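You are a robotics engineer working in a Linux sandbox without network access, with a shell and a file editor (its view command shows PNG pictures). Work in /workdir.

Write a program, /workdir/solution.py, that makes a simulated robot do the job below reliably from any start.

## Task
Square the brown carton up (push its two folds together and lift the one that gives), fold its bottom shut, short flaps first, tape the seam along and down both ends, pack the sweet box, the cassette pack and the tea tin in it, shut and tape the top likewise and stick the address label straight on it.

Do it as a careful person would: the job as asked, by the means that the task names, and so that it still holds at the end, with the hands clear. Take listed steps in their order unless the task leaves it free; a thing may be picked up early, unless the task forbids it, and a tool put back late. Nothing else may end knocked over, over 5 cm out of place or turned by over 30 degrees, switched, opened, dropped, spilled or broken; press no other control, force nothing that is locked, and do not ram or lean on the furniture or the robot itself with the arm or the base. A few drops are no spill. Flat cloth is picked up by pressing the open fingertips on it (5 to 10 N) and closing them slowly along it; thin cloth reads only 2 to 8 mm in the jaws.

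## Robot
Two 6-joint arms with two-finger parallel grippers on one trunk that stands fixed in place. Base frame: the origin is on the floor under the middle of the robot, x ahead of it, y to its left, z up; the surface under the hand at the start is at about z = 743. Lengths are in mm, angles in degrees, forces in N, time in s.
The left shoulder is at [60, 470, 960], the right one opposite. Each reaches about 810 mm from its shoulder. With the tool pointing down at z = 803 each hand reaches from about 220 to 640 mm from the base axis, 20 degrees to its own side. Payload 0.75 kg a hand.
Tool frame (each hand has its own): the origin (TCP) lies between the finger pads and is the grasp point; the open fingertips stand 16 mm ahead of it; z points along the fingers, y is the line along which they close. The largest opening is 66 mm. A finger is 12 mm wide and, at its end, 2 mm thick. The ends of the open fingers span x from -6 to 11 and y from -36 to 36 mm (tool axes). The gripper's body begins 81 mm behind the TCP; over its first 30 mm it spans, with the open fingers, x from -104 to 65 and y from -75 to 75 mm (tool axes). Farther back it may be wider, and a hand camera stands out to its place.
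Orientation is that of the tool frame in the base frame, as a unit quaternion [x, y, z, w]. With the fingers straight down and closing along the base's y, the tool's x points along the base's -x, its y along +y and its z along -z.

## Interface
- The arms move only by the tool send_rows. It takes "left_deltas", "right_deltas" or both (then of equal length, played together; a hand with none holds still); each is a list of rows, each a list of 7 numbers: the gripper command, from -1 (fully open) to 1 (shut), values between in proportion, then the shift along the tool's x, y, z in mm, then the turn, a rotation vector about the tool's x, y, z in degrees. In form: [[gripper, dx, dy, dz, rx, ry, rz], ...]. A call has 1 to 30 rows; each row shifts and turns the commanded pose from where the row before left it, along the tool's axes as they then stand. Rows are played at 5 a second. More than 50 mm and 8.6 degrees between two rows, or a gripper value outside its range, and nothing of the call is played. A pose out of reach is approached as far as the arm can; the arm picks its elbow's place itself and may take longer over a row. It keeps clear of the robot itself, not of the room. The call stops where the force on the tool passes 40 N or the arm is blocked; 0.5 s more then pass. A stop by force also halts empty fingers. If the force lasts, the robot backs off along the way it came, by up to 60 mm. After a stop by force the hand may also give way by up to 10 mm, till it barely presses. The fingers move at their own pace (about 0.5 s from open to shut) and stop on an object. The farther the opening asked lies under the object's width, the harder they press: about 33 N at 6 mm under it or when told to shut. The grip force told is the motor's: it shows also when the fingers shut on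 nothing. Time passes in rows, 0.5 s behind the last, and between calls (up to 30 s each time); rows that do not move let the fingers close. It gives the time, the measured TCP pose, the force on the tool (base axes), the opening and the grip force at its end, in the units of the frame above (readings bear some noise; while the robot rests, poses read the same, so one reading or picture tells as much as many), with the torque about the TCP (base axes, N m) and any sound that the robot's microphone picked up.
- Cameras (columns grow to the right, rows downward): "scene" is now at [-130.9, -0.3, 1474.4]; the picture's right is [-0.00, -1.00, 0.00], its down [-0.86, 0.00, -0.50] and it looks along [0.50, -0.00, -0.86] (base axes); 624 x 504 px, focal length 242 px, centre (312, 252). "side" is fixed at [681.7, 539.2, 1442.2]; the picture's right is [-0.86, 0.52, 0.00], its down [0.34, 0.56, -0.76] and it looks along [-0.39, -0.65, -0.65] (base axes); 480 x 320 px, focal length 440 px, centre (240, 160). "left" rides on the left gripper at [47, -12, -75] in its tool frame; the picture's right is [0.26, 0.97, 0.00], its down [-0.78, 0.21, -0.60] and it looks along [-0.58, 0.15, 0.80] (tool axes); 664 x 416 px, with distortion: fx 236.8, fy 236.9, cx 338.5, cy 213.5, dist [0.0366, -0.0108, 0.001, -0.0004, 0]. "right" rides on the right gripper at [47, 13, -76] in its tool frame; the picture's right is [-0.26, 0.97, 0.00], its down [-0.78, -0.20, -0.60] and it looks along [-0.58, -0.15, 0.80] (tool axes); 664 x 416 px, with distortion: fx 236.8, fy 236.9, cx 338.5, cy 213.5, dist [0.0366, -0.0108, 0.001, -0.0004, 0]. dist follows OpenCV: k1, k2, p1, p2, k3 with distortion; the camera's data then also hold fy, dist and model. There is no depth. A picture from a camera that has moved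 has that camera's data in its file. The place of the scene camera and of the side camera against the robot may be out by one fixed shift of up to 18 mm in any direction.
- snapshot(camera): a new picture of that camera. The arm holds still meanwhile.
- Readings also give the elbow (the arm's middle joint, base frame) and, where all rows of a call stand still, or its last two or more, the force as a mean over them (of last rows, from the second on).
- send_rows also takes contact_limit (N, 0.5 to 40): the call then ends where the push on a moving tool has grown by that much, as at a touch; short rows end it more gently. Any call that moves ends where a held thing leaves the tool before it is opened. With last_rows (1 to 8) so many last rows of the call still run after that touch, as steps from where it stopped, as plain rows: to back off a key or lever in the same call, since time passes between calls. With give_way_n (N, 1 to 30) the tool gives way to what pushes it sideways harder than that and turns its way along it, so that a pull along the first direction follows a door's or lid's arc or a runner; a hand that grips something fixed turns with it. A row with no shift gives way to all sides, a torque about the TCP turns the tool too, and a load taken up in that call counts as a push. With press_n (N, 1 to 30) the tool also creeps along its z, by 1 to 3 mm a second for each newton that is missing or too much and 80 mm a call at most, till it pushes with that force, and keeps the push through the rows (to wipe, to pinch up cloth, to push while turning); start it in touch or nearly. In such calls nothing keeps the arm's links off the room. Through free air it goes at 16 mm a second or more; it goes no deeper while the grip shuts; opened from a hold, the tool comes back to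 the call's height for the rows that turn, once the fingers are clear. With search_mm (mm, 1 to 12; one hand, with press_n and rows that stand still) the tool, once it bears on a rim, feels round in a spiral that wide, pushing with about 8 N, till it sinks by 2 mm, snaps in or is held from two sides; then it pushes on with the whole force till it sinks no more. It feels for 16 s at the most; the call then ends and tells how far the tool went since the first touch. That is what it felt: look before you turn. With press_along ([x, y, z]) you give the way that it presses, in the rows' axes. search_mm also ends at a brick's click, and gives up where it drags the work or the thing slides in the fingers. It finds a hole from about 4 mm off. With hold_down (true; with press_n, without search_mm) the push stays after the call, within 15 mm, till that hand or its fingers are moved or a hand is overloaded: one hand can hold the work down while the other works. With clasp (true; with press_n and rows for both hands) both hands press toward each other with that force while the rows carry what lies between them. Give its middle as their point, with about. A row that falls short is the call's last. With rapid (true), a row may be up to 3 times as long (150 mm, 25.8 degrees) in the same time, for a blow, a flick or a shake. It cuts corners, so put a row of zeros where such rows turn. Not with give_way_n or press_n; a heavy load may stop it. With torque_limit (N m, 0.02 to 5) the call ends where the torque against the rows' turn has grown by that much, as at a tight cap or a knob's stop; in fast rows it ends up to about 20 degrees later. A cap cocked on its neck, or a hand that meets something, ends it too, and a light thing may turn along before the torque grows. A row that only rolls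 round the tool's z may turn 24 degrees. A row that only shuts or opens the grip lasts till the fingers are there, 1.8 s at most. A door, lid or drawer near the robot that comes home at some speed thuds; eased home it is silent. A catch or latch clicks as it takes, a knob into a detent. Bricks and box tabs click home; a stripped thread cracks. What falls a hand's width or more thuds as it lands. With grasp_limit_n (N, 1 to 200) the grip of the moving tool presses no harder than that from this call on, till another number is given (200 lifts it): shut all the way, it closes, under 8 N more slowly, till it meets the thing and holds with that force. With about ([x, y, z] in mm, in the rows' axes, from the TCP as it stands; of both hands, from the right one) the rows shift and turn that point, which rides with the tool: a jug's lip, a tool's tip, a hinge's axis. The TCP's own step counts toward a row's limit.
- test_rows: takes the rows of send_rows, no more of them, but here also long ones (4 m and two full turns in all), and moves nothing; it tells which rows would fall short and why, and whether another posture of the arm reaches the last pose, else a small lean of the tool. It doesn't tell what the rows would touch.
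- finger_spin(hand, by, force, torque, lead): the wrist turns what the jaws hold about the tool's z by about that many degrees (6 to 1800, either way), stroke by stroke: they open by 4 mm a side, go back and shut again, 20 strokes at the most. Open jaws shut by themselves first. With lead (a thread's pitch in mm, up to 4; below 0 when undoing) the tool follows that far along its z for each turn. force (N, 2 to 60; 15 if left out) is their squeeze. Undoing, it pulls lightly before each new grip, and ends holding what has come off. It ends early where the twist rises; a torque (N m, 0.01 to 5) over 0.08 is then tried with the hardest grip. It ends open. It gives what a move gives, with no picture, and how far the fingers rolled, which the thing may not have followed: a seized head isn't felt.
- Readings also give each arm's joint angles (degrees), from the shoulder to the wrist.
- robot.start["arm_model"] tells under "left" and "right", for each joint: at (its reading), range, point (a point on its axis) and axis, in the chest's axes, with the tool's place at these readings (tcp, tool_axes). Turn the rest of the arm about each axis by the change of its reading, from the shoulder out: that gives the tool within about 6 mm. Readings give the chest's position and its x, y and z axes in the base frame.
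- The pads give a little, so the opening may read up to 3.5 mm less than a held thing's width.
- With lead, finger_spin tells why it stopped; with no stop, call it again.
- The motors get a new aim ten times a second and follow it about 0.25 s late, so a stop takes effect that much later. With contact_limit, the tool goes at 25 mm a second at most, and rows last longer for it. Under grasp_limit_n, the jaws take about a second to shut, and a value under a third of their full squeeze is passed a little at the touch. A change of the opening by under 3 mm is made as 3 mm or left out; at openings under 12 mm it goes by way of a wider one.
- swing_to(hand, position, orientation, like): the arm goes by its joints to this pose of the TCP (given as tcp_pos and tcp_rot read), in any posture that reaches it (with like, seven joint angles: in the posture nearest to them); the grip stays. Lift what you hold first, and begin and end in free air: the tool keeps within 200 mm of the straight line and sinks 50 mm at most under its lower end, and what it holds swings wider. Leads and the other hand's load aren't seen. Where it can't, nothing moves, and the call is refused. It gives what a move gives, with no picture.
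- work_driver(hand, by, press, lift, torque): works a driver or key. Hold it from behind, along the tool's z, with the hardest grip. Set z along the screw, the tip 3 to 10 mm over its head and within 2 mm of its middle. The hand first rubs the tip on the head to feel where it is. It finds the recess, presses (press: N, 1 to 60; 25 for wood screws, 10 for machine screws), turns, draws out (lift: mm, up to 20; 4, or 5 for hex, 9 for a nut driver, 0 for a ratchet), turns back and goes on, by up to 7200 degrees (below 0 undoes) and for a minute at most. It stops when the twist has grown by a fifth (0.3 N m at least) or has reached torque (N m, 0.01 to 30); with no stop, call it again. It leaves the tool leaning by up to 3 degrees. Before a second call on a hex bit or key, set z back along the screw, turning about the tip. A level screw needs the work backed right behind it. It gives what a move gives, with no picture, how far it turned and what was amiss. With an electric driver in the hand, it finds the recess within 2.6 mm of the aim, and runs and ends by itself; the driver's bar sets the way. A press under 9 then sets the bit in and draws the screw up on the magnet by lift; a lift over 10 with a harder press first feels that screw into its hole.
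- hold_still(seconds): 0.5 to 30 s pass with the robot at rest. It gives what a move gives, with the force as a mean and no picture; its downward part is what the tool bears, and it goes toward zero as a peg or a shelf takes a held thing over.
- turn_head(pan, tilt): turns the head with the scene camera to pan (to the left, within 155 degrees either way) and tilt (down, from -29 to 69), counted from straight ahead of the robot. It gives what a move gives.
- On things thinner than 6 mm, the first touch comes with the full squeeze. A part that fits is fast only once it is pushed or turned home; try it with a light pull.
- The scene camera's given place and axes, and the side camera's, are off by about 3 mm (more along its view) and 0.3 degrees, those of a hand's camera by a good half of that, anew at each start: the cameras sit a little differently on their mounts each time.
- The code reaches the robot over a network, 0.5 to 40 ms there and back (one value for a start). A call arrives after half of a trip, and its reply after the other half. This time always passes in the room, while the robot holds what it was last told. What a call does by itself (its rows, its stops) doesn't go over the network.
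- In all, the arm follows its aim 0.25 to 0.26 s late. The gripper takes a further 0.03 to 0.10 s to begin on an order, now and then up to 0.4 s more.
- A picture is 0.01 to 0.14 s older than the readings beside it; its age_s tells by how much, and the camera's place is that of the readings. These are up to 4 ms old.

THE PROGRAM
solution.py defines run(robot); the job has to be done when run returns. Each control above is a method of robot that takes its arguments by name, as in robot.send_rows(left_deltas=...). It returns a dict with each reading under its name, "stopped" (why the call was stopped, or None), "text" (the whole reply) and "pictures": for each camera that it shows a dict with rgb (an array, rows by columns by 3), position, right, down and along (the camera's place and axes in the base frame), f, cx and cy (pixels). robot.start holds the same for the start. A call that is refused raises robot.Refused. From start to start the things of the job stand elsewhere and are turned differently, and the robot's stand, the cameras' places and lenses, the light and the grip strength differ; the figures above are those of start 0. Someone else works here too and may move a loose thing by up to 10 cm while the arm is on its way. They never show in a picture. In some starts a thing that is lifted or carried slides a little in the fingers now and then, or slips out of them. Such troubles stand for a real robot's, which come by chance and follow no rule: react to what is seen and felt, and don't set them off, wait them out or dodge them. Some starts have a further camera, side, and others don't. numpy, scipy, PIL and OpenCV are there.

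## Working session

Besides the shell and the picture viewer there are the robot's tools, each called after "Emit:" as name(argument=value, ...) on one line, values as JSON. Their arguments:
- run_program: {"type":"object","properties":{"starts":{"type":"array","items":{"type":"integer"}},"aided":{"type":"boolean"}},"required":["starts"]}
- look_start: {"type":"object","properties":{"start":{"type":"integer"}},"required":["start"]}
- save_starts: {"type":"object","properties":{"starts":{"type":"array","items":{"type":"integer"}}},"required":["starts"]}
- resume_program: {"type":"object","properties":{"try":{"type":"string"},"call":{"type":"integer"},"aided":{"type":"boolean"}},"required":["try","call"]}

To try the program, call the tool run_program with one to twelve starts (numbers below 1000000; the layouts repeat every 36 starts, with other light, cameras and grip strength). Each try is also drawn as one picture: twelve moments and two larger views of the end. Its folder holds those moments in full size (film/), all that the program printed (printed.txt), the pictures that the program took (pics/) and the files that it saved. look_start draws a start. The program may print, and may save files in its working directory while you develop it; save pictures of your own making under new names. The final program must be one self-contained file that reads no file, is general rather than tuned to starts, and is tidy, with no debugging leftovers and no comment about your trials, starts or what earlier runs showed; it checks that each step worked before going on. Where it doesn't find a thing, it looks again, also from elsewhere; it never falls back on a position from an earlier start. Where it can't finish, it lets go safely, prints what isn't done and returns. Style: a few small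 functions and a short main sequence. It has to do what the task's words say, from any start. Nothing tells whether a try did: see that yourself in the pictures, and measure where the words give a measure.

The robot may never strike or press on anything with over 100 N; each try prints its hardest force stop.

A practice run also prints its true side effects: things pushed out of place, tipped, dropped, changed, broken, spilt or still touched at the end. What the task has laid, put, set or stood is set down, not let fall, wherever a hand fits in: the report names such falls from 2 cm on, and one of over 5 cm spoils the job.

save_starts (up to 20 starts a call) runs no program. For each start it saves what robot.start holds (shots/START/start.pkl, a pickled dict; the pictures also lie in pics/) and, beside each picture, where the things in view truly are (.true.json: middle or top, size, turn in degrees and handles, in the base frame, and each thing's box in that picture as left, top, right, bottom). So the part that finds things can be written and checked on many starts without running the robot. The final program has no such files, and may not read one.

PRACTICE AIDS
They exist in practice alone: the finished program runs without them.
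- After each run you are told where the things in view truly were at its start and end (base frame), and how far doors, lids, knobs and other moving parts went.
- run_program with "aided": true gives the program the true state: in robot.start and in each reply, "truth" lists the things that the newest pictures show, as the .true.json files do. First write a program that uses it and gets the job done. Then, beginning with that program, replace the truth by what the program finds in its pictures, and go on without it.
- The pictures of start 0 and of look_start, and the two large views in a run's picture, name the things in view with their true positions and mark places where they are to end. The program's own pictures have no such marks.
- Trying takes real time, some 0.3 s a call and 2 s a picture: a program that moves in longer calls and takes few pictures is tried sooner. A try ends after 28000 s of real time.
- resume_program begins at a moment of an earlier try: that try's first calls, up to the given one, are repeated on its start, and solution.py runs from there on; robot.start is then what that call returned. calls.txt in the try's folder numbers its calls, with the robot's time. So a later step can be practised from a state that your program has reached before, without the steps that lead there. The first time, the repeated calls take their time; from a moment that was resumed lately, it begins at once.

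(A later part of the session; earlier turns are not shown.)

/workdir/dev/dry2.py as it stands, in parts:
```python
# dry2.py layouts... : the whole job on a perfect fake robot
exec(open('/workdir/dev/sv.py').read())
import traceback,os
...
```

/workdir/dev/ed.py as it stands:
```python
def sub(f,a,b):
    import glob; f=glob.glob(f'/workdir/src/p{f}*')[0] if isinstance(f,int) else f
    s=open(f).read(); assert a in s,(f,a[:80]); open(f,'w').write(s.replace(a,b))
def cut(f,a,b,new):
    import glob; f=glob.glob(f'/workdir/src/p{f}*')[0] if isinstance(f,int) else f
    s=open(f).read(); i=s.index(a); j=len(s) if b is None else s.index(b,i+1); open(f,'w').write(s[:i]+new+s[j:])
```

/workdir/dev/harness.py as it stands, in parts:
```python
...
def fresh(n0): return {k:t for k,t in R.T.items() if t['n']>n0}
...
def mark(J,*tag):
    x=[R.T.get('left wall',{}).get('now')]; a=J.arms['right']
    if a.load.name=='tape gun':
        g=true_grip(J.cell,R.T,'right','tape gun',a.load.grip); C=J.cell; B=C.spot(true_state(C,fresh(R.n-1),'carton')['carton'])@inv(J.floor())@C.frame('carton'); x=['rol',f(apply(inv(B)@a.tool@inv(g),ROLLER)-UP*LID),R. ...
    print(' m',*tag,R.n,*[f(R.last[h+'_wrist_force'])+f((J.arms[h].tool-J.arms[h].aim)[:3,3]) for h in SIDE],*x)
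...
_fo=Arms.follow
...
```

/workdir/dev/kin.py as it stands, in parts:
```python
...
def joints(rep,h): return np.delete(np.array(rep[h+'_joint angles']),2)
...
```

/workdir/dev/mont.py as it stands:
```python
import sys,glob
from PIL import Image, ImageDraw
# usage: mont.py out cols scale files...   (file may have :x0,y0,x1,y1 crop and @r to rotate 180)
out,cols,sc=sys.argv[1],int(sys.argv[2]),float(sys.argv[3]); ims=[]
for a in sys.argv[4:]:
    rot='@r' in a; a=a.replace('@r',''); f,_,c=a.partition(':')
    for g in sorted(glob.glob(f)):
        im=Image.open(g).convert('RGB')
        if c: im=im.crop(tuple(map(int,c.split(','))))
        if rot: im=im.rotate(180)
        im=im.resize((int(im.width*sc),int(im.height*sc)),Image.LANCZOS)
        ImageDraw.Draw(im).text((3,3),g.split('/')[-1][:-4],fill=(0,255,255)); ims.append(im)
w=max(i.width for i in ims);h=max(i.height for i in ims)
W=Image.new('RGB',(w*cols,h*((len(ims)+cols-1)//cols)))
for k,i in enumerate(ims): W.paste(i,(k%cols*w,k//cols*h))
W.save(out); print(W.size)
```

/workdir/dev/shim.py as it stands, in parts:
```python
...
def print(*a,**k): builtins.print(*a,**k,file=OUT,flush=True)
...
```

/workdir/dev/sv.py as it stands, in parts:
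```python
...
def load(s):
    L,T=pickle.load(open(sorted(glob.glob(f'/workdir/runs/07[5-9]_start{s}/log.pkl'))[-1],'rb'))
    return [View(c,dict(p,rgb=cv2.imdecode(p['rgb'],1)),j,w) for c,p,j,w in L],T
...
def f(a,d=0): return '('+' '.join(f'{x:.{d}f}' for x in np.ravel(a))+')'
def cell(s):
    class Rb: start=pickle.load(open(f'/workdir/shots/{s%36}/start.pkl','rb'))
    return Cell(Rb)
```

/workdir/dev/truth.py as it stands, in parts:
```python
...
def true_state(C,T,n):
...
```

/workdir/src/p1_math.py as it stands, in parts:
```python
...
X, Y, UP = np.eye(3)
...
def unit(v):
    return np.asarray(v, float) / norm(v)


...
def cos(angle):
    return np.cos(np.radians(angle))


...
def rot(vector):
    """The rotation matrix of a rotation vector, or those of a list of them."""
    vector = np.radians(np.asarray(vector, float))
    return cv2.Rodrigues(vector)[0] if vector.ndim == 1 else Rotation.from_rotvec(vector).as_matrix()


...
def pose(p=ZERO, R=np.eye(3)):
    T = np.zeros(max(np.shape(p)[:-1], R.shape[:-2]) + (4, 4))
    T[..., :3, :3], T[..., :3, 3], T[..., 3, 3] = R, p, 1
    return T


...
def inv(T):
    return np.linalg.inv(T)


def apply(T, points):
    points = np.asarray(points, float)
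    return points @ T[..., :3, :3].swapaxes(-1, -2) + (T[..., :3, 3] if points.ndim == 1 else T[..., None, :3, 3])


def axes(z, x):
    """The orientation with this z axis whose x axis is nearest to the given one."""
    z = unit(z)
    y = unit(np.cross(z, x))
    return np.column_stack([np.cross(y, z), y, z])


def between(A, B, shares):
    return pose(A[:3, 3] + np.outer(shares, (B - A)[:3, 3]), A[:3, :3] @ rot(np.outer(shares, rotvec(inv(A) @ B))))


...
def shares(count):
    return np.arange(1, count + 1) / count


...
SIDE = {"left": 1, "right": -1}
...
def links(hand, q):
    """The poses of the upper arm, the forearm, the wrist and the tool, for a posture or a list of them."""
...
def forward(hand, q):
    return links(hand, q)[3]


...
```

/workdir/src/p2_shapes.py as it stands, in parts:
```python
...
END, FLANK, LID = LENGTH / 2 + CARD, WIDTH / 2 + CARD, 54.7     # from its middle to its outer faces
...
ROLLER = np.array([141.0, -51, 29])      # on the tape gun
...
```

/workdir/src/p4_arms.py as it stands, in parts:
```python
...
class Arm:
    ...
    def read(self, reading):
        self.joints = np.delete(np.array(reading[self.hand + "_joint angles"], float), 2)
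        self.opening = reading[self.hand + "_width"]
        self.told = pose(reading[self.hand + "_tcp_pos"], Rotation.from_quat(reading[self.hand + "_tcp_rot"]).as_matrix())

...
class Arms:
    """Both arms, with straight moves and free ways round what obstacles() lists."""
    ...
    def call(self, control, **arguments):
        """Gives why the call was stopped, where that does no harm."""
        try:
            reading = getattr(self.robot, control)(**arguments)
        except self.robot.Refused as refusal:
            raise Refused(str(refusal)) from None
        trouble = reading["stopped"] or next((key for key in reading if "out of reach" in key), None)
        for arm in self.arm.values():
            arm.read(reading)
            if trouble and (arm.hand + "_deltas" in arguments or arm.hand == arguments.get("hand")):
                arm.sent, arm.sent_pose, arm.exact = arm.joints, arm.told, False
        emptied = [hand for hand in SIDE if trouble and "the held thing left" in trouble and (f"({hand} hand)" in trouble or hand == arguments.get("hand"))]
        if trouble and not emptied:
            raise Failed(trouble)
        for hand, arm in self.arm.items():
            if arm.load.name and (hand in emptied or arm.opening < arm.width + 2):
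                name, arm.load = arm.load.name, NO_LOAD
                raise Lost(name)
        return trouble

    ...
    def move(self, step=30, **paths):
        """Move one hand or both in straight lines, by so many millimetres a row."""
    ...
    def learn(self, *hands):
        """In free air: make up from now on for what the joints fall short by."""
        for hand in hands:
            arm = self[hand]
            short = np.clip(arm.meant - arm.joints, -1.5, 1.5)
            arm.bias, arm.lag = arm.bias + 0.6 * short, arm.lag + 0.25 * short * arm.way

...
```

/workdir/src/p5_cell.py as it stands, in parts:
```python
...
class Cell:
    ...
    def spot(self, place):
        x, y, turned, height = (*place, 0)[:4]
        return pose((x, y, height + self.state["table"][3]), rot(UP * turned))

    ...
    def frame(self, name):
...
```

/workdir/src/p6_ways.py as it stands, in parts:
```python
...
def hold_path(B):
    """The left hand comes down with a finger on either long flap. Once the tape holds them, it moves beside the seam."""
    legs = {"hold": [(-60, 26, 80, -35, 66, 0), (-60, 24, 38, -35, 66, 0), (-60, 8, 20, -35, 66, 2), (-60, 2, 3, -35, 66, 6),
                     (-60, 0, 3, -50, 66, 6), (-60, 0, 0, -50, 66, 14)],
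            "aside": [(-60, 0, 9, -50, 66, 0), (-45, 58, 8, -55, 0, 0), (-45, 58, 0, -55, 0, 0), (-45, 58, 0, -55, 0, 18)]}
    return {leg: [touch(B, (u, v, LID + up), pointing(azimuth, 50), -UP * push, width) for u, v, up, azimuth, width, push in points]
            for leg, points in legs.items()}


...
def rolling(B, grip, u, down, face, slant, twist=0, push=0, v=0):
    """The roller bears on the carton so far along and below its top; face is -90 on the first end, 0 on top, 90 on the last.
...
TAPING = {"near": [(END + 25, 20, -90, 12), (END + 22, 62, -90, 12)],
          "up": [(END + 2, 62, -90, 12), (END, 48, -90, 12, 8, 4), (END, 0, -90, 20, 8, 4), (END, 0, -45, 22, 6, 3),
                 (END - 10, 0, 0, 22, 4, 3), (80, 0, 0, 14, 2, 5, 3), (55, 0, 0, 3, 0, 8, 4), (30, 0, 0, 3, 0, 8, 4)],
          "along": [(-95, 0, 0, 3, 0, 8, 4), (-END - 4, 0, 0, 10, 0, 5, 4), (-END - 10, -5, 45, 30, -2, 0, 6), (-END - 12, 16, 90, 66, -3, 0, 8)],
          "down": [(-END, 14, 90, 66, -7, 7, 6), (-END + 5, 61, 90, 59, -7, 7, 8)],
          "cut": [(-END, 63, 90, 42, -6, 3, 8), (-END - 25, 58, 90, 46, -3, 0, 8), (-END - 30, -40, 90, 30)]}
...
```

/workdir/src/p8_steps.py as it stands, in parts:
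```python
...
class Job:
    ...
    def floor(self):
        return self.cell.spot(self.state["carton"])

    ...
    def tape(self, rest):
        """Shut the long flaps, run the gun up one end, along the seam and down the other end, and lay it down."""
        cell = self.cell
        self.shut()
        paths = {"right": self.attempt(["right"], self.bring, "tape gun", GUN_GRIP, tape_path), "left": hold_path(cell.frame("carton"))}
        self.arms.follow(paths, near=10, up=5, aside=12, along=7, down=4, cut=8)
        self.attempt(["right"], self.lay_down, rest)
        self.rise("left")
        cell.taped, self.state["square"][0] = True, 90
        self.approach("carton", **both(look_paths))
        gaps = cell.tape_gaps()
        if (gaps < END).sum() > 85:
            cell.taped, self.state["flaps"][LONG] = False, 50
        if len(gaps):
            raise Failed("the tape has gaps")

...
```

View /workdir/v/a.png

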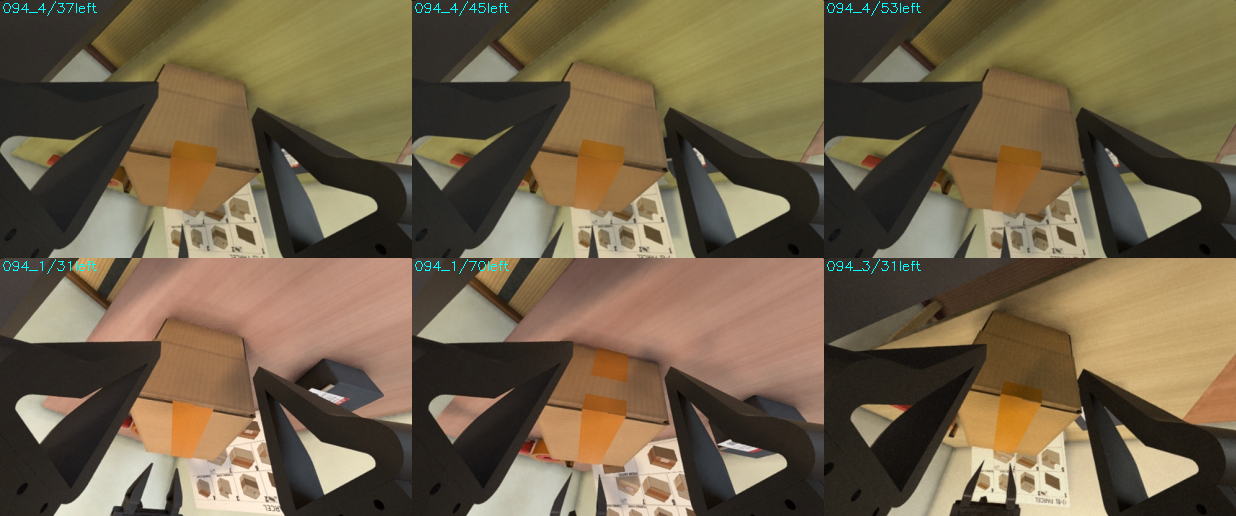

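```bash
cd /workdir; for s in 1 2 3 4 31; do echo $s $(ls runs/094_start$s/pics | grep -c side); done
cat > /tmp/e.py <<'E'
exec(open('/workdir/dev/ed.py').read())
sub(4,'''            if trouble and (arm.hand + "_deltas" in arguments or arm.hand == arguments.get("hand")):''','''            if reading["stopped"] or trouble and arm.hand + "_deltas" in arguments:''')
sub(6,'''            "aside": [(-60, 0, 9''','''            "press": [(-60, 0, 0, -50, 66, 14)],
            "aside": [(-60, 0, 9''')
sub(8,'paths, near=10, up=5,','paths, press=10, near=10, up=5,')
E
python3 /tmp/e.py
cat > /tmp/x.py <<'E'

def follow(A,paths,**legs):
    for k,v in legs.items():
        if k in('along','down','cut'):
            P=paths['right'][k]
            if k=='down': a,b=P; P=[a,*[b._replace(T=T) for T in between(a.T,b.T,shares(3))]]
            for i,p in enumerate(P):
                A.move(v,right=[p]); R.snapshot(camera='right'); R.snapshot(camera='left'); R.snapshot(camera='scene'); mark(J,k,i)
        else: _fo(A,paths,**{k:v})
    if 'cut' in legs: raise KeyError('end')
Arms.follow=follow
E
./mk TRUTH=0 CK=runs/094_start4/ck11.pkl X=/tmp/x.py
```

```text
1 6
2 6
3 6
4 6
31 6
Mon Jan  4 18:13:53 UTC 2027
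resume at call 250
```

```bash
cd /workdir; sed -i "s/camera='scene'/camera='side'/" /tmp/x.py; ./mk TRUTH=0 CK=runs/094_start4/ck11.pkl X=/tmp/x.py
```

```text
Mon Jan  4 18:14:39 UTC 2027
resume at call 250
```

Emit:
resume_program(try="094_start4", call=250, aided=true)

```text
start 4: the program ran to its end; ended at 761 s after 87 calls; force stops 0; side effects: carton back bottom is still touched; pc gun is still touched; pc tea is still touched; pc sweet is still touched; pc tapes is still touched; picture: runs/095_start4/film.png
truly, at the start (base frame, mm): brown carton middle [428.0, -281.0, 748.0], turned -89.0 degrees; sweet box middle [436.0, -117.0, 764.0], turned -12.0 degrees; brown carton inside top [381.0, -281.0, 825.0], turned -89.0 degrees; cassette pack middle [489.0, 169.0, 781.0], turned 93.0 degrees; tea tin middle [345.0, 106.0, 781.0], turned -19.0 degrees; address label middle [548.0, -34.0, 821.0], turned -89.0 degrees; brown carton left wall middle [428.0, -246.0, 755.0], turned to 2.0 degrees (shut 90.0, open 0.0); brown carton left bottom flap middle [340.0, -247.0, 755.0], turned to 0.0 degrees (shut 90.0, open 0.0); brown carton front bottom flap middle [337.0, -282.0, 748.0], turned to 0.0 degrees (shut 90.0, open 0.0); brown carton left top flap middle [515.0, -244.0, 755.0], turned to 0.0 degrees (shut 90.0, open 0.0); brown carton front top flap middle [519.0, -280.0, 748.0], turned to 0.0 degrees (shut 90.0, open 0.0); brown carton back wall middle [430.0, -431.0, 757.0], turned to 178.0 degrees (shut 90.0, open 0.0); brown carton back bottom flap middle [339.0, -432.0, 757.0], turned to 0.0 degrees (shut 90.0, open 0.0); label feeder middle [586.0, -34.0, 784.0], turned -89.0 degrees; brown carton right wall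 middle [431.0, -466.0, 751.0], turned to 2.0 degrees (shut 90.0, open 0.0); brown carton back top flap middle [522.0, -429.0, 757.0], turned to 0.0 degrees (shut 90.0, open 0.0)
truly, at the end (base frame, mm): brown carton middle [334.0, -234.0, 875.0], turned -45.0 degrees; sweet box middle [55.0, 85.0, 851.0], turned -1.0 degrees; brown carton inside top [388.0, -179.0, 922.0], turned -45.0 degrees; cassette pack middle [50.0, -88.0, 868.0], turned -179.0 degrees; address label middle [548.0, -34.0, 821.0], turned -89.0 degrees; brown carton back bottom flap middle [416.0, -152.0, 928.0], turned to 90.5 degrees (shut 90.0, open 0.0); brown carton left bottom flap middle [336.0, -128.0, 922.0], turned to 93.6 degrees (shut 90.0, open 0.0); red tape gun middle [244.0, -55.0, 1117.0], turned -27.0 degrees; brown carton back wall middle [443.0, -125.0, 875.0], turned to 90.1 degrees (shut 90.0, open 0.0); brown carton left wall middle [309.0, -101.0, 875.0], turned to 89.9 degrees (shut 90.0, open 0.0); brown carton front bottom flap middle [361.0, -207.0, 928.0], turned to 90.5 degrees (shut 90.0, open 0.0); brown carton right bottom flap middle [441.0, -231.0, 922.0], turned to 93.6 degrees (shut 90.0, open 0.0); brown carton back top flap middle [441.0, -126.0, 784.0], turned to 2.7 degrees (shut 90.0, open 0.0); brown carton left top flap middle [309.0, -101.0, 788.0], turned to 0.0 degrees (shut 90.0, open 0.0); brown carton right wall middle [468.0, -258.0, 875.0], turned to 89.9 degrees (shut 90.0, open 0.0); brown carton front top flap middle [334.0, -234.0, 784.0], turned to 0.4 degrees (shut 90.0, open 0.0)
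truly, parts that move: brown carton left wall turns from 90 (shut) to 0 (open) degrees: 2 at the start, 2 to 135 on the way, 89.9 at the end; brown carton left bottom flap turns from 90 (shut) to 0 (open) degrees: 0 at the start, 0 to 152.7 on the way, 93.6 at the end; brown carton front bottom flap turns from 90 (shut) to 0 (open) degrees: 0 at the start, -1.4 to 90.6 on the way, 90.5 at the end; brown carton left top flap turns from 90 (shut) to 0 (open) degrees: 0 at the start, 0 to 0 on the way, 0 at the end; brown carton front top flap turns from 90 (shut) to 0 (open) degrees: 0 at the start, -0.1 to 7.3 on the way, 0.4 at the end; brown carton back wall turns from 90 (shut) to 0 (open) degrees: 178 at the start, 45 to 178 on the way, 90.1 at the end; brown carton back bottom flap turns from 90 (shut) to 0 (open) degrees: 0 at the start, -1.4 to 90.6 on the way, 90.5 at the end; brown carton right wall turns from 90 (shut) to 0 (open) degrees: 2 at the start, 2 to 135 on the way, 89.9 at the end
```

```bash
cd /workdir; ./outs; ls runs/095*/pics | grep png | tail -32 | tr '\n' ' '
```

```text
== 095_start4
11:tape@251 [37 rip, rip] [38 rip] [40 rip, rip, rip]  m along 0 43 (-2 1 23)(-1 1 0) (-1 -4 -5)(-4 0 -3) rol (-103 4 15) 107 (-54 -13 21) 21.6
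 m along 1 47 (-1 1 23)(-1 1 -1) (-1 -5 -6)(-3 -1 2) rol (-124 7 21) 108 (-53 -13 21) 21.6
 m along 2 51 (-1 0 24)(-1 1 -1) (1 -5 -6)(1 -3 14) rol (-135 16 37) 105 (-50 -13 22) 21.6
 m along 3 55 (-1 1 23)(-1 1 -1) (2 -6 -4)(-1 0 15) rol (-147 18 5) 93 (-51 -14 22) 21.6
 m down 0 59 (-1 0 23)(-1 1 -1) (-1 5 -3)(10 -3 1) rol (-114 14 8) 88 (-51 -16 22) 21.6
 m down 1 63 (0 1 24)(-1 1 -1) (-2 6 1)(9 0 5) rol (-109 18 9) 88 (-50 -15 22) 21.9
 m down 2 67 (-1 0 22)(-1 1 -1) (-3 6 4)(11 -2 8) rol (-98 21 9) 89 (-50 -15 22) 23.0
 m down 3 71 (-1 1 24)(-1 1 -1) (-2 6 6)(11 -1 16) rol (-91 27 11) 84 (-51 -16 23) 23.7
 m cut 0 75 (-1 0 23)(-1 1 -1) (-1 5 10)(8 1 25) rol (-83 35 11) 81 (-50 -15 23) 25.3
[76 snap]  m cut 1 79 (-2 1 23)(-1 1 -1) (2 -6 -6)(-2 1 15) rol (-165 8 -47) 93 (-53 -14 21) 22.3
 m cut 2 83 (0 0 24)(-1 1 -1) (0 2 -7)(4 -1 3) rol (-170 -4 38) 93 (-53 -13 20) 22.3
KeyError('end') [('run', 1776), ('attempt', 1732), ('tape', 1658), ('follow', 1972)]
cpu 14 t 761.0
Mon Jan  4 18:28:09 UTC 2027
337_left.png 338_side.png 340_right.png 341_left.png 342_side.png 344_right.png 345_left.png 346_side.png 348_right.png 349_left.png 350_side.png 352_right.png 353_left.png 354_side.png 356_right.png 357_left.png 358_side.png 360_right.png 361_left.png 362_side.png 365_right.png 366_left.png 367_side.png 369_right.png 370_left.png 371_side.png 373_right.png 374_left.png 375_side.png 376_scene.png 377_side.png 379_scene.png 
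```

```bash
cd /workdir; P=runs/095_start4/pics; python3 dev/mont.py v/a.png 3 0.65 $P/348_right.png $P/352_right.png $P/356_right.png $P/349_left.png $P/353_left.png $P/357_left.png;  python3 dev/mont.py v/b.png 3 0.9 $P/350_side.png $P/354_side.png $P/362_side.png
```

```text
(1293, 540)
(1296, 288)
```

View /workdir/v/a.png

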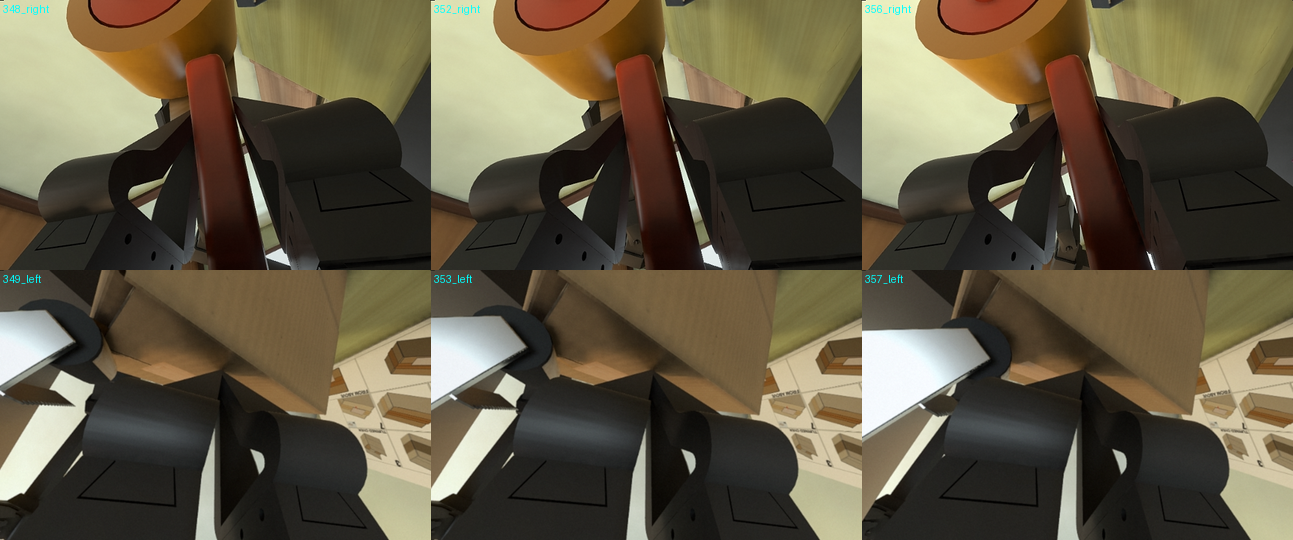

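View /workdir/v/b.png

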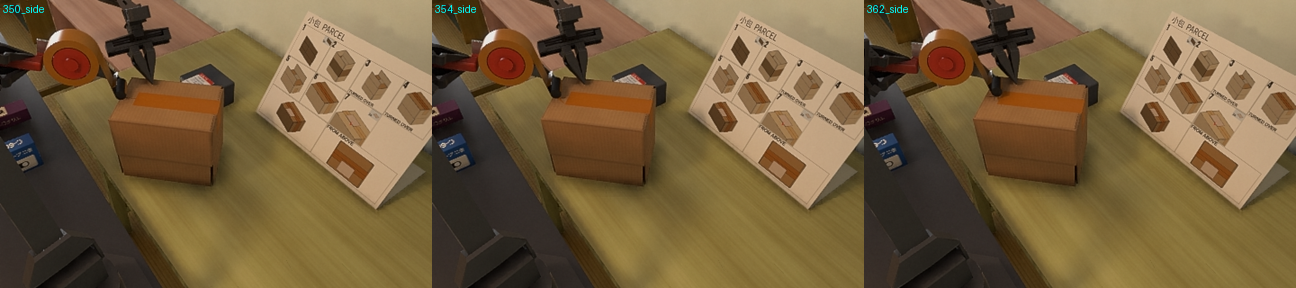

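```bash
cd /workdir; cat > dev/jl.py <<'E'
exec(open('/workdir/dev/sv.py').read())
d,hh,a,b=sys.argv[1:]
for h,n,st,w,F,sent,j,meant,way,le in pickle.load(open(glob.glob(f'runs/{d.replace("_","_start")}/joints.pkl')[0],'rb')):
    if int(a)<=n<=int(b) and not le and h[0]==hh: print(n,f(F),f(meant),'j-meant',f(j-meant,1),'j-sent',f(j-sent,1),f(way),f((forward(h,j)-forward(h,meant))[:3,3]))
E
python3 dev/jl.py 095_4 r 26 90
```

```text
26 (0) (-49 29 125 82 37 40) j-meant (0.4 0.2 -0.7 -0.7 -0.0 0.0) j-sent (-0.1 1.2 0.3 -0.1 0.0 -0.3) (1 1 -1 1 -1 -1) (3 -0 0)
27 (0) (-50 12 126 68 41 59) j-meant (0.1 0.8 -0.2 -0.2 -0.3 0.6) j-sent (0.2 3.4 0.3 0.0 -0.8 -0.7) (-1 -1 1 -1 1 1) (-0 0 -5)
28 (0) (-50 12 126 68 41 59) j-meant (0.0 0.8 0.0 -0.2 -0.3 0.4) j-sent (0.1 3.4 0.5 0.0 -0.8 -0.9) (-1 -1 1 -1 1 1) (-1 0 -6)
29 (0) (26 -2 92 -11 52 -8) j-meant (-44.6 3.7 18.1 40.5 -3.1 46.2) j-sent (-0.5 3.2 1.2 0.4 -0.1 -1.0) (1 -1 -1 -1 1 -1) (-11 -242 -130)
30 (0) (26 -2 92 -11 52 -8) j-meant (-0.2 0.2 0.1 0.1 -0.2 0.2) j-sent (-0.7 2.9 1.6 1.1 -0.5 0.1) (1 -1 -1 -1 1 -1) (1 -1 -2)
36 (0) (28 -2 101 -15 44 -2) j-meant (0.3 -0.2 -0.4 -0.1 -0.0 0.8) j-sent (-0.4 1.7 0.3 1.1 0.1 -0.0) (1 1 1 -1 -1 1) (0 2 5)
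37 (8) (29 -23 113 15 39 -27) j-meant (9.6 4.6 -3.4 -42.9 2.5 40.1) j-sent (-0.5 2.0 0.4 0.8 -0.1 -0.4) (1 -1 1 -1 -1 1) (30 -11 -0)
38 (8) (29 -23 113 15 39 -27) j-meant (-0.1 -0.1 0.7 1.3 0.2 -0.2) j-sent (-1.0 1.3 0.2 1.8 -0.1 -0.9) (1 -1 1 -1 -1 1) (-3 1 -4)
40 (8) (60 -23 114 -26 41 24) j-meant (0.2 -0.2 0.2 1.3 0.5 0.5) j-sent (-0.7 0.2 0.9 1.4 -0.2 -0.2) (1 1 -1 -1 1 1) (-4 -0 -3)
44 (5) (74 -19 110 -45 51 42) j-meant (-0.0 -0.7 0.1 1.2 -0.1 0.6) j-sent (-0.7 0.2 1.1 1.6 -0.6 -0.0) (1 1 -1 -1 1 1) (-3 -1 2)
48 (0) (90 -5 101 -60 66 39) j-meant (-0.2 -1.2 -0.8 0.3 0.0 -0.2) j-sent (-0.6 0.4 0.5 2.0 -0.6 0.5) (1 1 -1 -1 1 -1) (1 -3 13)
52 (0) (103 26 89 -77 86 35) j-meant (0.2 -1.5 -0.4 -0.2 -0.1 0.2) j-sent (-0.2 0.1 0.8 1.6 -0.8 1.0) (1 1 -1 -1 1 -1) (-1 -0 15)
56 (7) (102 24 92 -79 86 32) j-meant (-1.2 -0.0 -0.3 0.3 0.3 -0.9) j-sent (0.2 2.3 -0.5 1.4 -0.7 0.3) (-1 -1 1 -1 1 -1) (9 -3 1)
60 (7) (102 24 94 -78 84 35) j-meant (-1.0 0.2 -0.7 -1.0 0.8 -2.8) j-sent (0.3 2.5 -1.0 -0.1 0.3 -2.2) (-1 -1 1 1 -1 1) (9 -0 5)
64 (7) (101 23 96 -77 82 37) j-meant (-1.1 -0.2 0.0 -1.7 0.9 -3.0) j-sent (0.2 2.0 -0.3 -0.8 0.3 -2.3) (-1 -1 1 1 -1 1) (10 -2 8)
68 (7) (100 22 98 -77 80 39) j-meant (-1.0 -0.9 -0.1 -2.5 0.9 -5.1) j-sent (0.3 1.3 -0.4 -1.6 0.4 -4.3) (-1 -1 1 1 -1 1) (11 -1 16)
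72 (3) (92 10 101 -65 67 36) j-meant (-0.3 -1.6 -0.4 -4.0 0.6 -4.4) j-sent (0.4 0.9 -0.4 -2.4 0.2 -3.2) (-1 -1 1 1 -1 -1) (8 0 26)
76 (0) (96 15 94 -66 73 38) j-meant (0.4 -1.1 -0.8 -0.4 0.3 0.6) j-sent (-0.0 0.6 0.4 1.3 -0.3 0.8) (1 1 -1 -1 1 1) (-2 1 15)
80 (0) (87 3 81 -45 74 19) j-meant (-0.3 -0.1 -0.2 -0.5 0.0 0.1) j-sent (-0.2 2.6 1.1 0.9 -0.5 0.7) (-1 -1 -1 1 1 -1) (4 -1 3)
```

```bash
cd /workdir; for a in "1 238 BAD" "1 302 ok" "1 511 BAD" "1 574 ok" "2 244 BAD" "4 348 BAD" "0 278 ok" "0 478 ok" "15 247 ok" "3 301 ok" "3 507 ok" "31 236 ok" "31 522 ok" "5 240 ok" "5 447 ok"; do set -- $a; echo -n "$1 $3 "; python3 dev/jl.py 094_$1 r $(($2-1)) $2 | sed 's/j-meant/m/; s/j-sent/s/' | awk 'NR==1{sub(/^[0-9]+ \([0-9]\) \([^)]*\)/,""); sub(/ s \([^)]*\) \([^)]*\)/,""); printf "%s |", $0} NR==2{sub(/^[0-9]+ \([0-9]\)/,""); print}'; done
```

```text
1 BAD  m (-0.1 0.4 -0.7 0.4 -0.2 0.0) (0 2 -1) | (94 35 77 -73 75 27) m (0.4 1.7 -0.5 0.6 -0.6 1.2) s (2.0 3.6 -0.7 1.1 -0.5 2.3) (-1 -1 1 1 -1 1) (-5 4 -16)
1 ok  m (0.1 -0.8 -0.2 0.5 0.0 0.4) (-1 -1 7) | (94 31 83 -74 72 30) m (0.4 0.5 0.0 0.8 -0.4 1.0) s (2.1 3.2 -0.4 1.0 -0.5 2.4) (-1 -1 1 1 -1 1) (-5 1 -8)
1 BAD  m (0.0 0.1 -0.1 0.5 -0.2 0.1) (-1 -0 -3) | (97 37 89 -76 72 42) m (0.8 0.9 0.2 0.4 -0.9 1.4) s (2.3 2.9 -0.3 0.7 -0.6 2.4) (-1 -1 1 1 -1 1) (-8 1 -11)
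1 ok  m (0.1 -0.1 0.3 0.4 -0.2 1.1) (-1 -1 -2) | (97 39 86 -76 74 40) m (0.6 1.1 -0.1 1.1 -0.5 1.0) s (2.1 2.9 -0.4 0.8 -0.7 2.7) (-1 -1 1 1 -1 1) (-7 0 -13)
2 BAD  m (-0.1 0.1 -0.2 0.6 -0.7 -0.5) (-0 2 -1) | (95 35 74 -72 75 29) m (-0.0 1.4 -0.4 0.8 -0.3 0.7) s (1.8 3.4 -0.7 1.3 -0.6 1.7) (-1 -1 1 1 -1 1) (-1 2 -14)
4 BAD  m (0.1 0.2 -1.3 0.1 0.7 0.1) (-1 2 5) | (99 22 97 -75 81 37) m (0.3 1.5 -0.8 -0.2 -0.1 1.2) s (1.2 3.0 -0.5 1.0 -0.8 2.2) (-1 -1 1 1 -1 1) (-3 5 -8)
0 ok  m (-0.2 -0.1 0.3 0.7 -0.8 -0.7) (1 -0 -4) | (98 22 99 -79 73 44) m (-0.3 0.4 0.9 1.6 -1.4 0.7) s (1.3 2.4 -0.2 0.9 -0.9 2.2) (-1 -1 1 1 -1 1) (1 -3 -14)
0 ok  m (0.1 -0.1 0.2 0.1 -1.0 0.6) (-2 1 -2) | (102 25 112 -82 71 60) m (0.3 0.7 0.5 0.5 -1.0 1.5) s (1.9 2.1 -0.5 0.3 -0.9 2.3) (-1 -1 1 -0 -1 1) (-3 -2 -10)
15 ok  m (-0.0 0.1 0.1 0.2 -0.7 0.1) (-0 1 -3) | (101 21 103 -70 80 42) m (0.3 1.0 0.2 0.1 -0.9 2.0) s (1.5 2.9 -0.6 0.4 -0.7 2.7) (-1 -1 1 1 -1 1) (-4 2 -10)
3 ok  m (0.1 -0.7 0.5 0.2 -0.7 1.0) (-1 -1 0) | (106 12 115 -80 74 48) m (0.1 0.1 0.3 0.8 -0.9 1.1) s (1.5 2.2 -0.4 0.5 -0.8 2.3) (-1 -1 1 1 -1 1) (-2 -1 -6)
3 ok  m (0.1 0.2 -0.1 0.3 -0.6 0.4) (-1 1 -3) | (110 25 112 -77 78 60) m (0.2 0.9 -0.3 0.4 -0.6 1.4) s (1.6 2.5 -1.0 0.2 -0.6 2.8) (-1 -1 1 0 -1 1) (-3 1 -8)
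31 ok  m (-0.1 0.3 -0.4 0.7 -0.3 -0.7) (-0 1 -3) | (99 19 101 -71 77 35) m (-0.0 0.9 0.0 0.9 -0.5 0.4) s (1.4 2.7 -0.5 0.8 -0.6 1.9) (-1 -1 1 1 -1 1) (-1 0 -10)
31 ok  m (-0.1 0.2 -0.2 0.4 -0.6 -0.3) (-0 1 -3) | (101 25 108 -73 75 48) m (0.1 0.9 -0.1 1.0 -0.6 1.1) s (1.5 2.6 -0.8 0.5 -0.6 2.4) (-1 -1 1 1 -1 1) (-2 -1 -9)
5 ok  m (-0.0 -0.0 0.1 0.1 -0.5 0.4) (-0 1 -1) | (96 33 82 -74 75 38) m (0.2 0.9 0.5 0.5 -0.9 1.7) s (1.7 2.9 -0.0 0.6 -0.9 2.9) (-1 -1 1 1 -1 1) (-3 1 -13)
5 ok  m (0.1 -0.1 0.7 0.3 -0.4 0.6) (-1 -2 -4) | (96 37 90 -78 71 51) m (-0.0 0.4 0.3 0.3 -1.0 2.1) s (2.0 2.7 -0.3 0.5 -1.0 3.0) (-1 -1 1 1 -1 1) (-1 0 -8)
```

```bash
cd /workdir; for s in 0 1 2 3 4 5 15 31; do echo -n "$s: "; grep -oE '\[[0-9]+ (rip|snap)[a-z, ]*\]|\[gaps[^]]*\]' runs/094_start$s/out.txt | sed 's/rip/r/g; s/snap/S/g; s/, //g' | tr -d '[]' | tr '\n' '|'; echo; done
```

```text
0: 273 rrr|274 rr|276 rrr|278 rr|279 S|473 rSrr|474 rr|476 rrrr|478 rrSr|479 S|
1: 233 rr|234 rr|235 r|236 rrrr|239 S|gaps 22 (52 10)|297 rr|298 rr|300 rrrr|302 rr|303 S|506 rSrr|507 rr|509 rrrr|511 r|512 S|gaps 14 (44 18)|569 rSrrr|570 rr|572 rrrr|574 rrSr|575 S|
2: 239 rr|240 rr|242 rrrr|245 S|gaps 22 (52 10)|
3: 232 rr|233 rr|235 rrrr|237 rr|238 r|239 S|gaps 17 (52 20)|296 rr|297 rr|299 rrrr|301 rr|302 S|502 rr|503 rr|505 rrrr|507 rrSr|508 S|
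4: 285 rrr|286 rr|288 rrr|290 r|292 S|gaps 17 (52 20)|343 rr|344 rr|346 rrr|348 r|349 S|gaps 15 (52 24)|401 rrr|402 rr|404 rrr|406 r|408 S|gaps 17 (52 20)|
5: 235 rr|236 rr|238 rrrr|240 rr|241 S|442 rSrr|443 rr|445 rrrr|447 rr|448 S|
15: 242 rrr|243 rr|245 rrr|247 rr|248 S|
31: 231 rr|232 rr|234 rrrr|236 rr|237 S|452 rSrr|453 rr|455 rrrr|457 rr|458 S|gaps 14 (48 22)|517 rSrr|518 rr|520 rrrr|522 rrSr|523 S|
```

```bash
cd /workdir; cat > dev/x_down.py <<'E'

def gun_true():
    t=R.T['red tape gun']; c=np.array(t['centre']); d=unit(c-t['handles'][0]); a=unit(UP-d*d[2]); b=np.cross(d,a); k=np.clip(cos(t['tilt'])/a[2],-1,1); z0=J.cell.frame('tape gun')[:3,2]
    z=max((k*a+s*np.sqrt(1-k*k)*b for s in(1,-1)),key=lambda z:z@z0); return pose(c,axes(z,d)@rot(UP*-10.7))@pose(-UP*29)
def show():
    C=J.cell; B=C.spot(true_state(C,fresh(R.n-1),'carton')['carton'])@inv(J.floor())@C.frame('carton'); G=inv(B)@gun_true(); a=J.arms['right']
    print(f(apply(G,ROLLER)-(-END,0,LID)),f's{np.degrees(np.arctan2(np.hypot(*G[:2,0]),-G[2,0])):.0f} c{np.degrees(np.arcsin(G[0,2])):.0f} w{a.opening}',end=' '); return B
def trial(B,grip,du,dz,tw0,tw,push,s0,s1,deep):
    A=J.arms; B=B@pose((du,0,0)); mv=lambda st,*P:A.move(st,right=[rolling(B,grip,*p) for p in P])
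    mv(15,(-70,-25,0,3)); mv(7,(-60,0,0,3,0,8,4),(-95,0,0,3,0,8,4),(-END-4,0,0,10,0,5,4),(-END-10,-5,45,30,-2,0,6),(-END-12,16+dz,90,s0,-3,0,8))
    A.learn('right'); mv(7,(-END-12,16+dz,90,s0,-3,0,8)); print('\n',du,dz,tw0,tw,push,s0,s1,deep,end=': '); show()
    if tw0!=tw: mv(4,(-END,14+dz,90,s0,tw0,push/2,6))
    mv(4,(-END,14+dz,90,s0,tw,push,6)); show(); mv(4,(-END+deep/2,38+dz/2,90,(s0+s1)/2,tw,push,7)); show(); mv(4,(-END+deep,61,90,s1,tw,push,8)); B=show()
    mv(8,*TAPING['cut']); return B
def follow(A,paths,**legs):
    _fo(A,paths,**legs)
    if 'cut' in legs:
        R.snapshot(camera='scene'); B=J.cell.frame('carton')
        for t in TRIALS: B=trial(B,A['right'].load.grip,*t)
        raise KeyError('end')
Arms.follow=follow
E
cp dev/x_down.py /tmp/x.py; cat >> /tmp/x.py <<'E'
TRIALS=[(0,0,-7,-7,7,66,59,5),(0,12,-7,-7,7,66,59,5),(-8,6,-7,-7,7,66,59,5),(8,6,-7,-7,7,66,59,5),(-14,6,-7,-7,7,66,59,5),(14,6,-7,-7,7,66,59,5),
(0,6,-3,-7,7,66,66,5),(-8,6,-3,-7,7,66,66,5),(8,6,-3,-7,7,66,66,5),(0,20,-3,-7,7,66,66,5),(0,6,-3,-3,7,66,66,5),(0,6,-3,-3,3,66,66,0),(0,6,-3,-7,12,66,66,5),(0,6,-3,-7,7,56,56,5)]
E
./mk TRUTH=0 CK=runs/094_start1/ck11.pkl X=/tmp/x.py
```

```text
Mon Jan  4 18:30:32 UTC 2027
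resume at call 195
```

Emit:
resume_program(try="094_start1", call=195, aided=true)

```text
start 1: the program ran to its end; ended at 926 s after 177 calls; force stops 0; side effects: carton back bottom is still touched; pc gun is still touched; pc tea is still touched; pc sweet is still touched; pc tapes is still touched; picture: runs/096_start1/film.png
truly, at the start (base frame, mm): brown carton middle [377.0, -143.0, 743.0], turned -61.0 degrees; sweet box middle [377.0, 64.0, 759.0], turned -1.0 degrees; brown carton inside top [336.0, -165.0, 820.0], turned -61.0 degrees; cassette pack middle [258.0, 194.0, 776.0], turned -95.0 degrees; tea tin middle [364.0, 241.0, 776.0], turned -156.0 degrees; address label middle [569.0, 120.0, 816.0], turned -46.0 degrees; brown carton left bottom flap middle [283.0, -154.0, 750.0], turned to 0.0 degrees (shut 90.0, open 0.0); brown carton left wall middle [360.0, -112.0, 750.0], turned to 2.0 degrees (shut 90.0, open 0.0); brown carton front bottom flap middle [297.0, -187.0, 743.0], turned to 0.0 degrees (shut 90.0, open 0.0); brown carton left top flap middle [437.0, -70.0, 750.0], turned to 0.0 degrees (shut 90.0, open 0.0); brown carton front top flap middle [457.0, -99.0, 743.0], turned to 0.0 degrees (shut 90.0, open 0.0); brown carton back bottom flap middle [369.0, -318.0, 752.0], turned to 0.0 degrees (shut 90.0, open 0.0); brown carton back wall middle [449.0, -274.0, 752.0], turned to 178.0 degrees (shut 90.0, open 0.0); brown carton back top flap middle [529.0, -230.0, 752.0], turned to 0.0 degrees (shut 90.0, open 0.0); label feeder middle [596.0, 146.0, 779.0], turned -46.0 degrees
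truly, at the end (base frame, mm): brown carton middle [494.0, -170.0, 870.0], turned -15.0 degrees; sweet box middle [-49.0, -4.0, 851.0], turned -180.0 degrees; brown carton inside top [514.0, -95.0, 915.0], turned -15.0 degrees; cassette pack middle [54.0, -89.0, 868.0], turned 1.0 degrees; tea tin middle [52.0, 73.0, 868.0], turned -157.0 degrees; address label middle [569.0, 120.0, 816.0], turned -46.0 degrees; brown carton left bottom flap middle [443.0, -76.0, 916.0], turned to 92.3 degrees (shut 90.0, open 0.0); brown carton left wall middle [406.0, -67.0, 868.0], turned to 89.2 degrees (shut 90.0, open 0.0); red tape gun middle [331.0, -55.0, 1103.0], turned -1.0 degrees; brown carton back bottom flap middle [525.0, -58.0, 920.0], turned to 90.5 degrees (shut 90.0, open 0.0); brown carton back wall middle [535.0, -22.0, 866.0], turned to 90.8 degrees (shut 90.0, open 0.0); brown carton front bottom flap middle [504.0, -132.0, 922.0], turned to 89.9 degrees (shut 90.0, open 0.0); brown carton left top flap middle [406.0, -69.0, 781.0], turned to 1.2 degrees (shut 90.0, open 0.0); brown carton front top flap middle [492.0, -175.0, 779.0], turned to -5.0 degrees (shut 90.0, open 0.0); label feeder middle [596.0, 146.0, 779.0], turned -46.0 degrees; brown carton leaflet middle [792.0, -170.0, 874.0], turned -81.0 degrees
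truly, parts that move: brown carton left bottom flap turns from 90 (shut) to 0 (open) degrees: 0 at the start, 0 to 152.1 on the way, 92.3 at the end; brown carton left wall turns from 90 (shut) to 0 (open) degrees: 2 at the start, 2 to 135 on the way, 89.2 at the end; brown carton front bottom flap turns from 90 (shut) to 0 (open) degrees: 0 at the start, 0 to 90.6 on the way, 89.9 at the end; brown carton left top flap turns from 90 (shut) to 0 (open) degrees: 0 at the start, 0 to 3.1 on the way, 1.2 at the end; brown carton front top flap turns from 90 (shut) to 0 (open) degrees: 0 at the start, -5.7 to 3.6 on the way, -5 at the end; brown carton back bottom flap turns from 90 (shut) to 0 (open) degrees: 0 at the start, 0 to 90.5 on the way, 90.5 at the end; brown carton back wall turns from 90 (shut) to 0 (open) degrees: 178 at the start, 45 to 178 on the way, 90.8 at the end; brown carton back top flap turns from 90 (shut) to 0 (open) degrees: 0 at the start, -0.5 to 0.8 on the way, 0 at the end
```

```bash
cd /workdir; ./outs | sed -E 's/\[[0-9]+ /[/g; s/rip/r/g; s/snap/S/g; s/, //g'
```

```text
== 096_start1
11:tape@196 [refused it found no way there; nothing moved] [rr] [rr] [r] [rrrr] [S] [r] 
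 0 0 -7 -7 7 66 59 5: (-38 20 -10) s67 c13 w21.9 (-18 18 -16) s70 c14 w21.9 (-18 17 -42) s66 c14 w21.9 (-17 20 -63) s63 c15 w21.9 [S] [r] 
 0 12 -7 -7 7 66 59 5: (-29 13 -26) s66 c16 w21.9 [r] (-18 12 -29) s68 c16 w22.1 [r] (-17 14 -46) s65 c16 w22.1 (-18 15 -69) s60 c16 w22.5 [S] [r] 
 -8 6 -7 -7 7 66 59 5: (-36 12 -19) s66 c16 w21.9 [r] (-18 14 -23) s69 c16 w21.9 [r] (-17 15 -43) s66 c17 w22.1 (-18 14 -63) s62 c17 w22.1 [S] [rr] 
 8 6 -7 -7 7 66 59 5: (-20 14 -18) s66 c16 w21.9 [r] (-17 17 -23) s68 c15 w22.1 (-18 18 -45) s65 c15 w22.1 (-17 15 -71) s59 c15 w22.8 [S] [r] 
 -14 6 -7 -7 7 66 59 5: (-42 15 -16) s67 c16 w21.9 [r] (-17 13 -19) s70 c16 w21.9 (-17 12 -40) s67 c15 w21.9 [r] (-18 13 -63) s62 c16 w21.9 [S] [rr] 
 14 6 -7 -7 7 66 59 5: (-17 15 -13) s68 c17 w21.6 [r] (-17 15 -24) s68 c11 w21.9 (-16 18 -43) s65 c12 w22.1 (-16 18 -69) s60 c12 w22.3 [S] [rr] 
 0 6 -3 -7 7 66 66 5: (-26 13 -18) s67 c15 w21.9 [r] (-18 11 -25) s65 c16 w22.5 (-18 17 -42) s66 c17 w22.5 (-18 17 -63) s66 c17 w22.5 [S] [r] 
 -8 6 -3 -7 7 66 66 5: (-36 13 -18) s67 c16 w21.9 [r] (-17 10 -19) s68 c16 w21.9 [r] (-17 13 -36) s69 c17 w22.1 [r] (-17 16 -56) s69 c17 w22.1 [S] [rr] 
 8 6 -3 -7 7 66 66 5: (-21 15 -19) s66 c16 w21.9 [r] (-16 14 -26) s65 c16 w22.8 (-17 17 -47) s65 c16 w23.0 (-17 19 -68) s65 c15 w23.0 [S] [r] 
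 0 20 -3 -7 7 66 66 5: (-29 16 -33) s66 c16 w21.9 [r] (-18 10 -38) s66 c16 w22.3 [r] (-18 13 -50) s66 c17 w22.3 (-17 15 -62) s67 c15 w22.3 [S] [r] 
 0 6 -3 -3 7 66 66 5: (-29 13 -18) s66 c16 w21.9 [r] (-18 10 -28) s65 c16 w21.9 [r] (-18 11 -48) s65 c16 w21.9 (-18 13 -67) s65 c16 w22.1 [S] [r] 
 0 6 -3 -3 3 66 66 0: (-29 11 -21) s66 c16 w21.9 (-17 9 -26) s66 c16 w21.9 [r] (-18 11 -42) s65 c16 w21.9 (-18 11 -63) s65 c16 w21.9 [S] [r] 
 0 6 -3 -7 12 66 66 5: (-29 12 -21) s66 c16 w21.9 [r] (-17 9 -30) s65 c14 w22.5 [r] (-16 10 -48) s66 c11 w22.5 (-16 10 -68) s66 c11 w22.5 [S] [rS] 
 0 6 -3 -7 7 56 56 5: (-32 10 -21) s56 c8 w21.9 [r] (-16 5 -23) s57 c9 w22.3 (-15 7 -43) s57 c9 w22.5 [r] (-16 9 -66) s56 c9 w22.5 [S] KeyError('end') [('run'1776)('attempt'1732)('tape'1658)('follow'1982)]
cpu 17 t 926.1
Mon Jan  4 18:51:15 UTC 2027
```

```bash
cd /workdir
cat > dev/t_fr.py <<'E'
exec(open('/workdir/dev/sv.py').read())
D=[]
for si,d in enumerate(sorted(glob.glob('/workdir/runs/094*/joints.pkl'))):
    L=pickle.load(open(d,'rb'))
    for h,n,st,w,F,sent,j,meant,way,le in L:
        if le and F==0:
            u,fo,wr,t=links(h,j); R=lambda a,b,ax:np.cross(ax,a-b)[2]/1000
            P=[fo[:3,3],wr[:3,3],t[:3,3]]; m=-SIDE[h]
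            ax=[UP,u[:3,1],u[:3,1],m*fo[:3,0],wr[:3,1],m*wr[:3,0]]; o=[u,u,fo,wr,wr,wr]
            D.append((2*si+(h=='left'),w,j-sent,way,j-meant,np.array([[R(p,oo[:3,3],a) for p in P] for a,oo in zip(ax,o)]),(forward(h,j)-forward(h,meant))[:3,3]))
S,W,E,Wy,M,L,Z=map(np.array,zip(*D)); print(len(S),'now: rms',f(M.std(0),2),f(Z.std(0),1),'p99',f(np.percentile(abs(Z),99,0)))
for k in range(6):
    ok=abs(Wy[:,k])>.99; l=L[ok,k]; w=Wy[ok,k]; y=E[ok,k]
    if k>1: l[:,0]=0
    if k>2: l[:,1]=0
    G=np.column_stack([l,l[:,2]*W[ok]]); A=np.column_stack([G,w,1+0*w]); c=np.linalg.lstsq(A,y,rcond=None)[0]; g=G@c[:4]; r0=(y-A@c).std()
    A=np.column_stack([G,w,w*abs(g)]); c=np.linalg.lstsq(A,y,rcond=None)[0]; r=y-A@c; g=G@c[:4]; fr=A[:,4:]@c[4:]; out=[]; rr=[]
    for s in np.unique(S):
        i=S[ok]==s; B=np.column_stack([g[i],fr[i]]); cc=np.linalg.lstsq(B,y[i],rcond=None)[0]; out.append(cc); rr+=list(y[i]-B@cc)
    print(k+1,f(c,2),'rms',f([r0,r.std(),np.std(rr)],2),'per start',f(np.min(out,0),2),f(np.max(out,0),2))
E
OMP_NUM_THREADS=1 timeout 200 python3 dev/t_fr.py
```

```text
1049 now: rms (0.44 0.66 0.42 0.58 0.34 0.59) (1.9 1.5 4.8) p99 (6 5 17)
1 (0.00 0.00 0.00 0.00 -0.16 0.00) rms (0.43 0.43 0.42) per start (0.00 -0.47) (0.00 1.43)
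2 (-1.98 -1.45 -0.79 -0.34 -0.75 -0.35) rms (0.44 0.42 0.40) per start (0.83 0.89) (1.24 1.25)
3 (0.00 -1.14 0.10 -0.19 -0.46 -0.17) rms (0.36 0.36 0.34) per start (0.38 0.75) (2.06 1.19)
4 (0.00 -0.00 -1.71 -0.49 -0.14 -0.57) rms (0.55 0.55 0.54) per start (-0.87 -0.67) (2.09 1.39)
5 (0.00 0.00 -1.49 -0.25 -0.21 -0.25) rms (0.28 0.28 0.27) per start (-0.87 0.70) (2.62 1.32)
6 (0.00 0.00 0.00 -0.00 -0.18 -0.00) rms (0.53 0.53 0.53) per start (-0.00 -0.43) (0.00 1.82)
```

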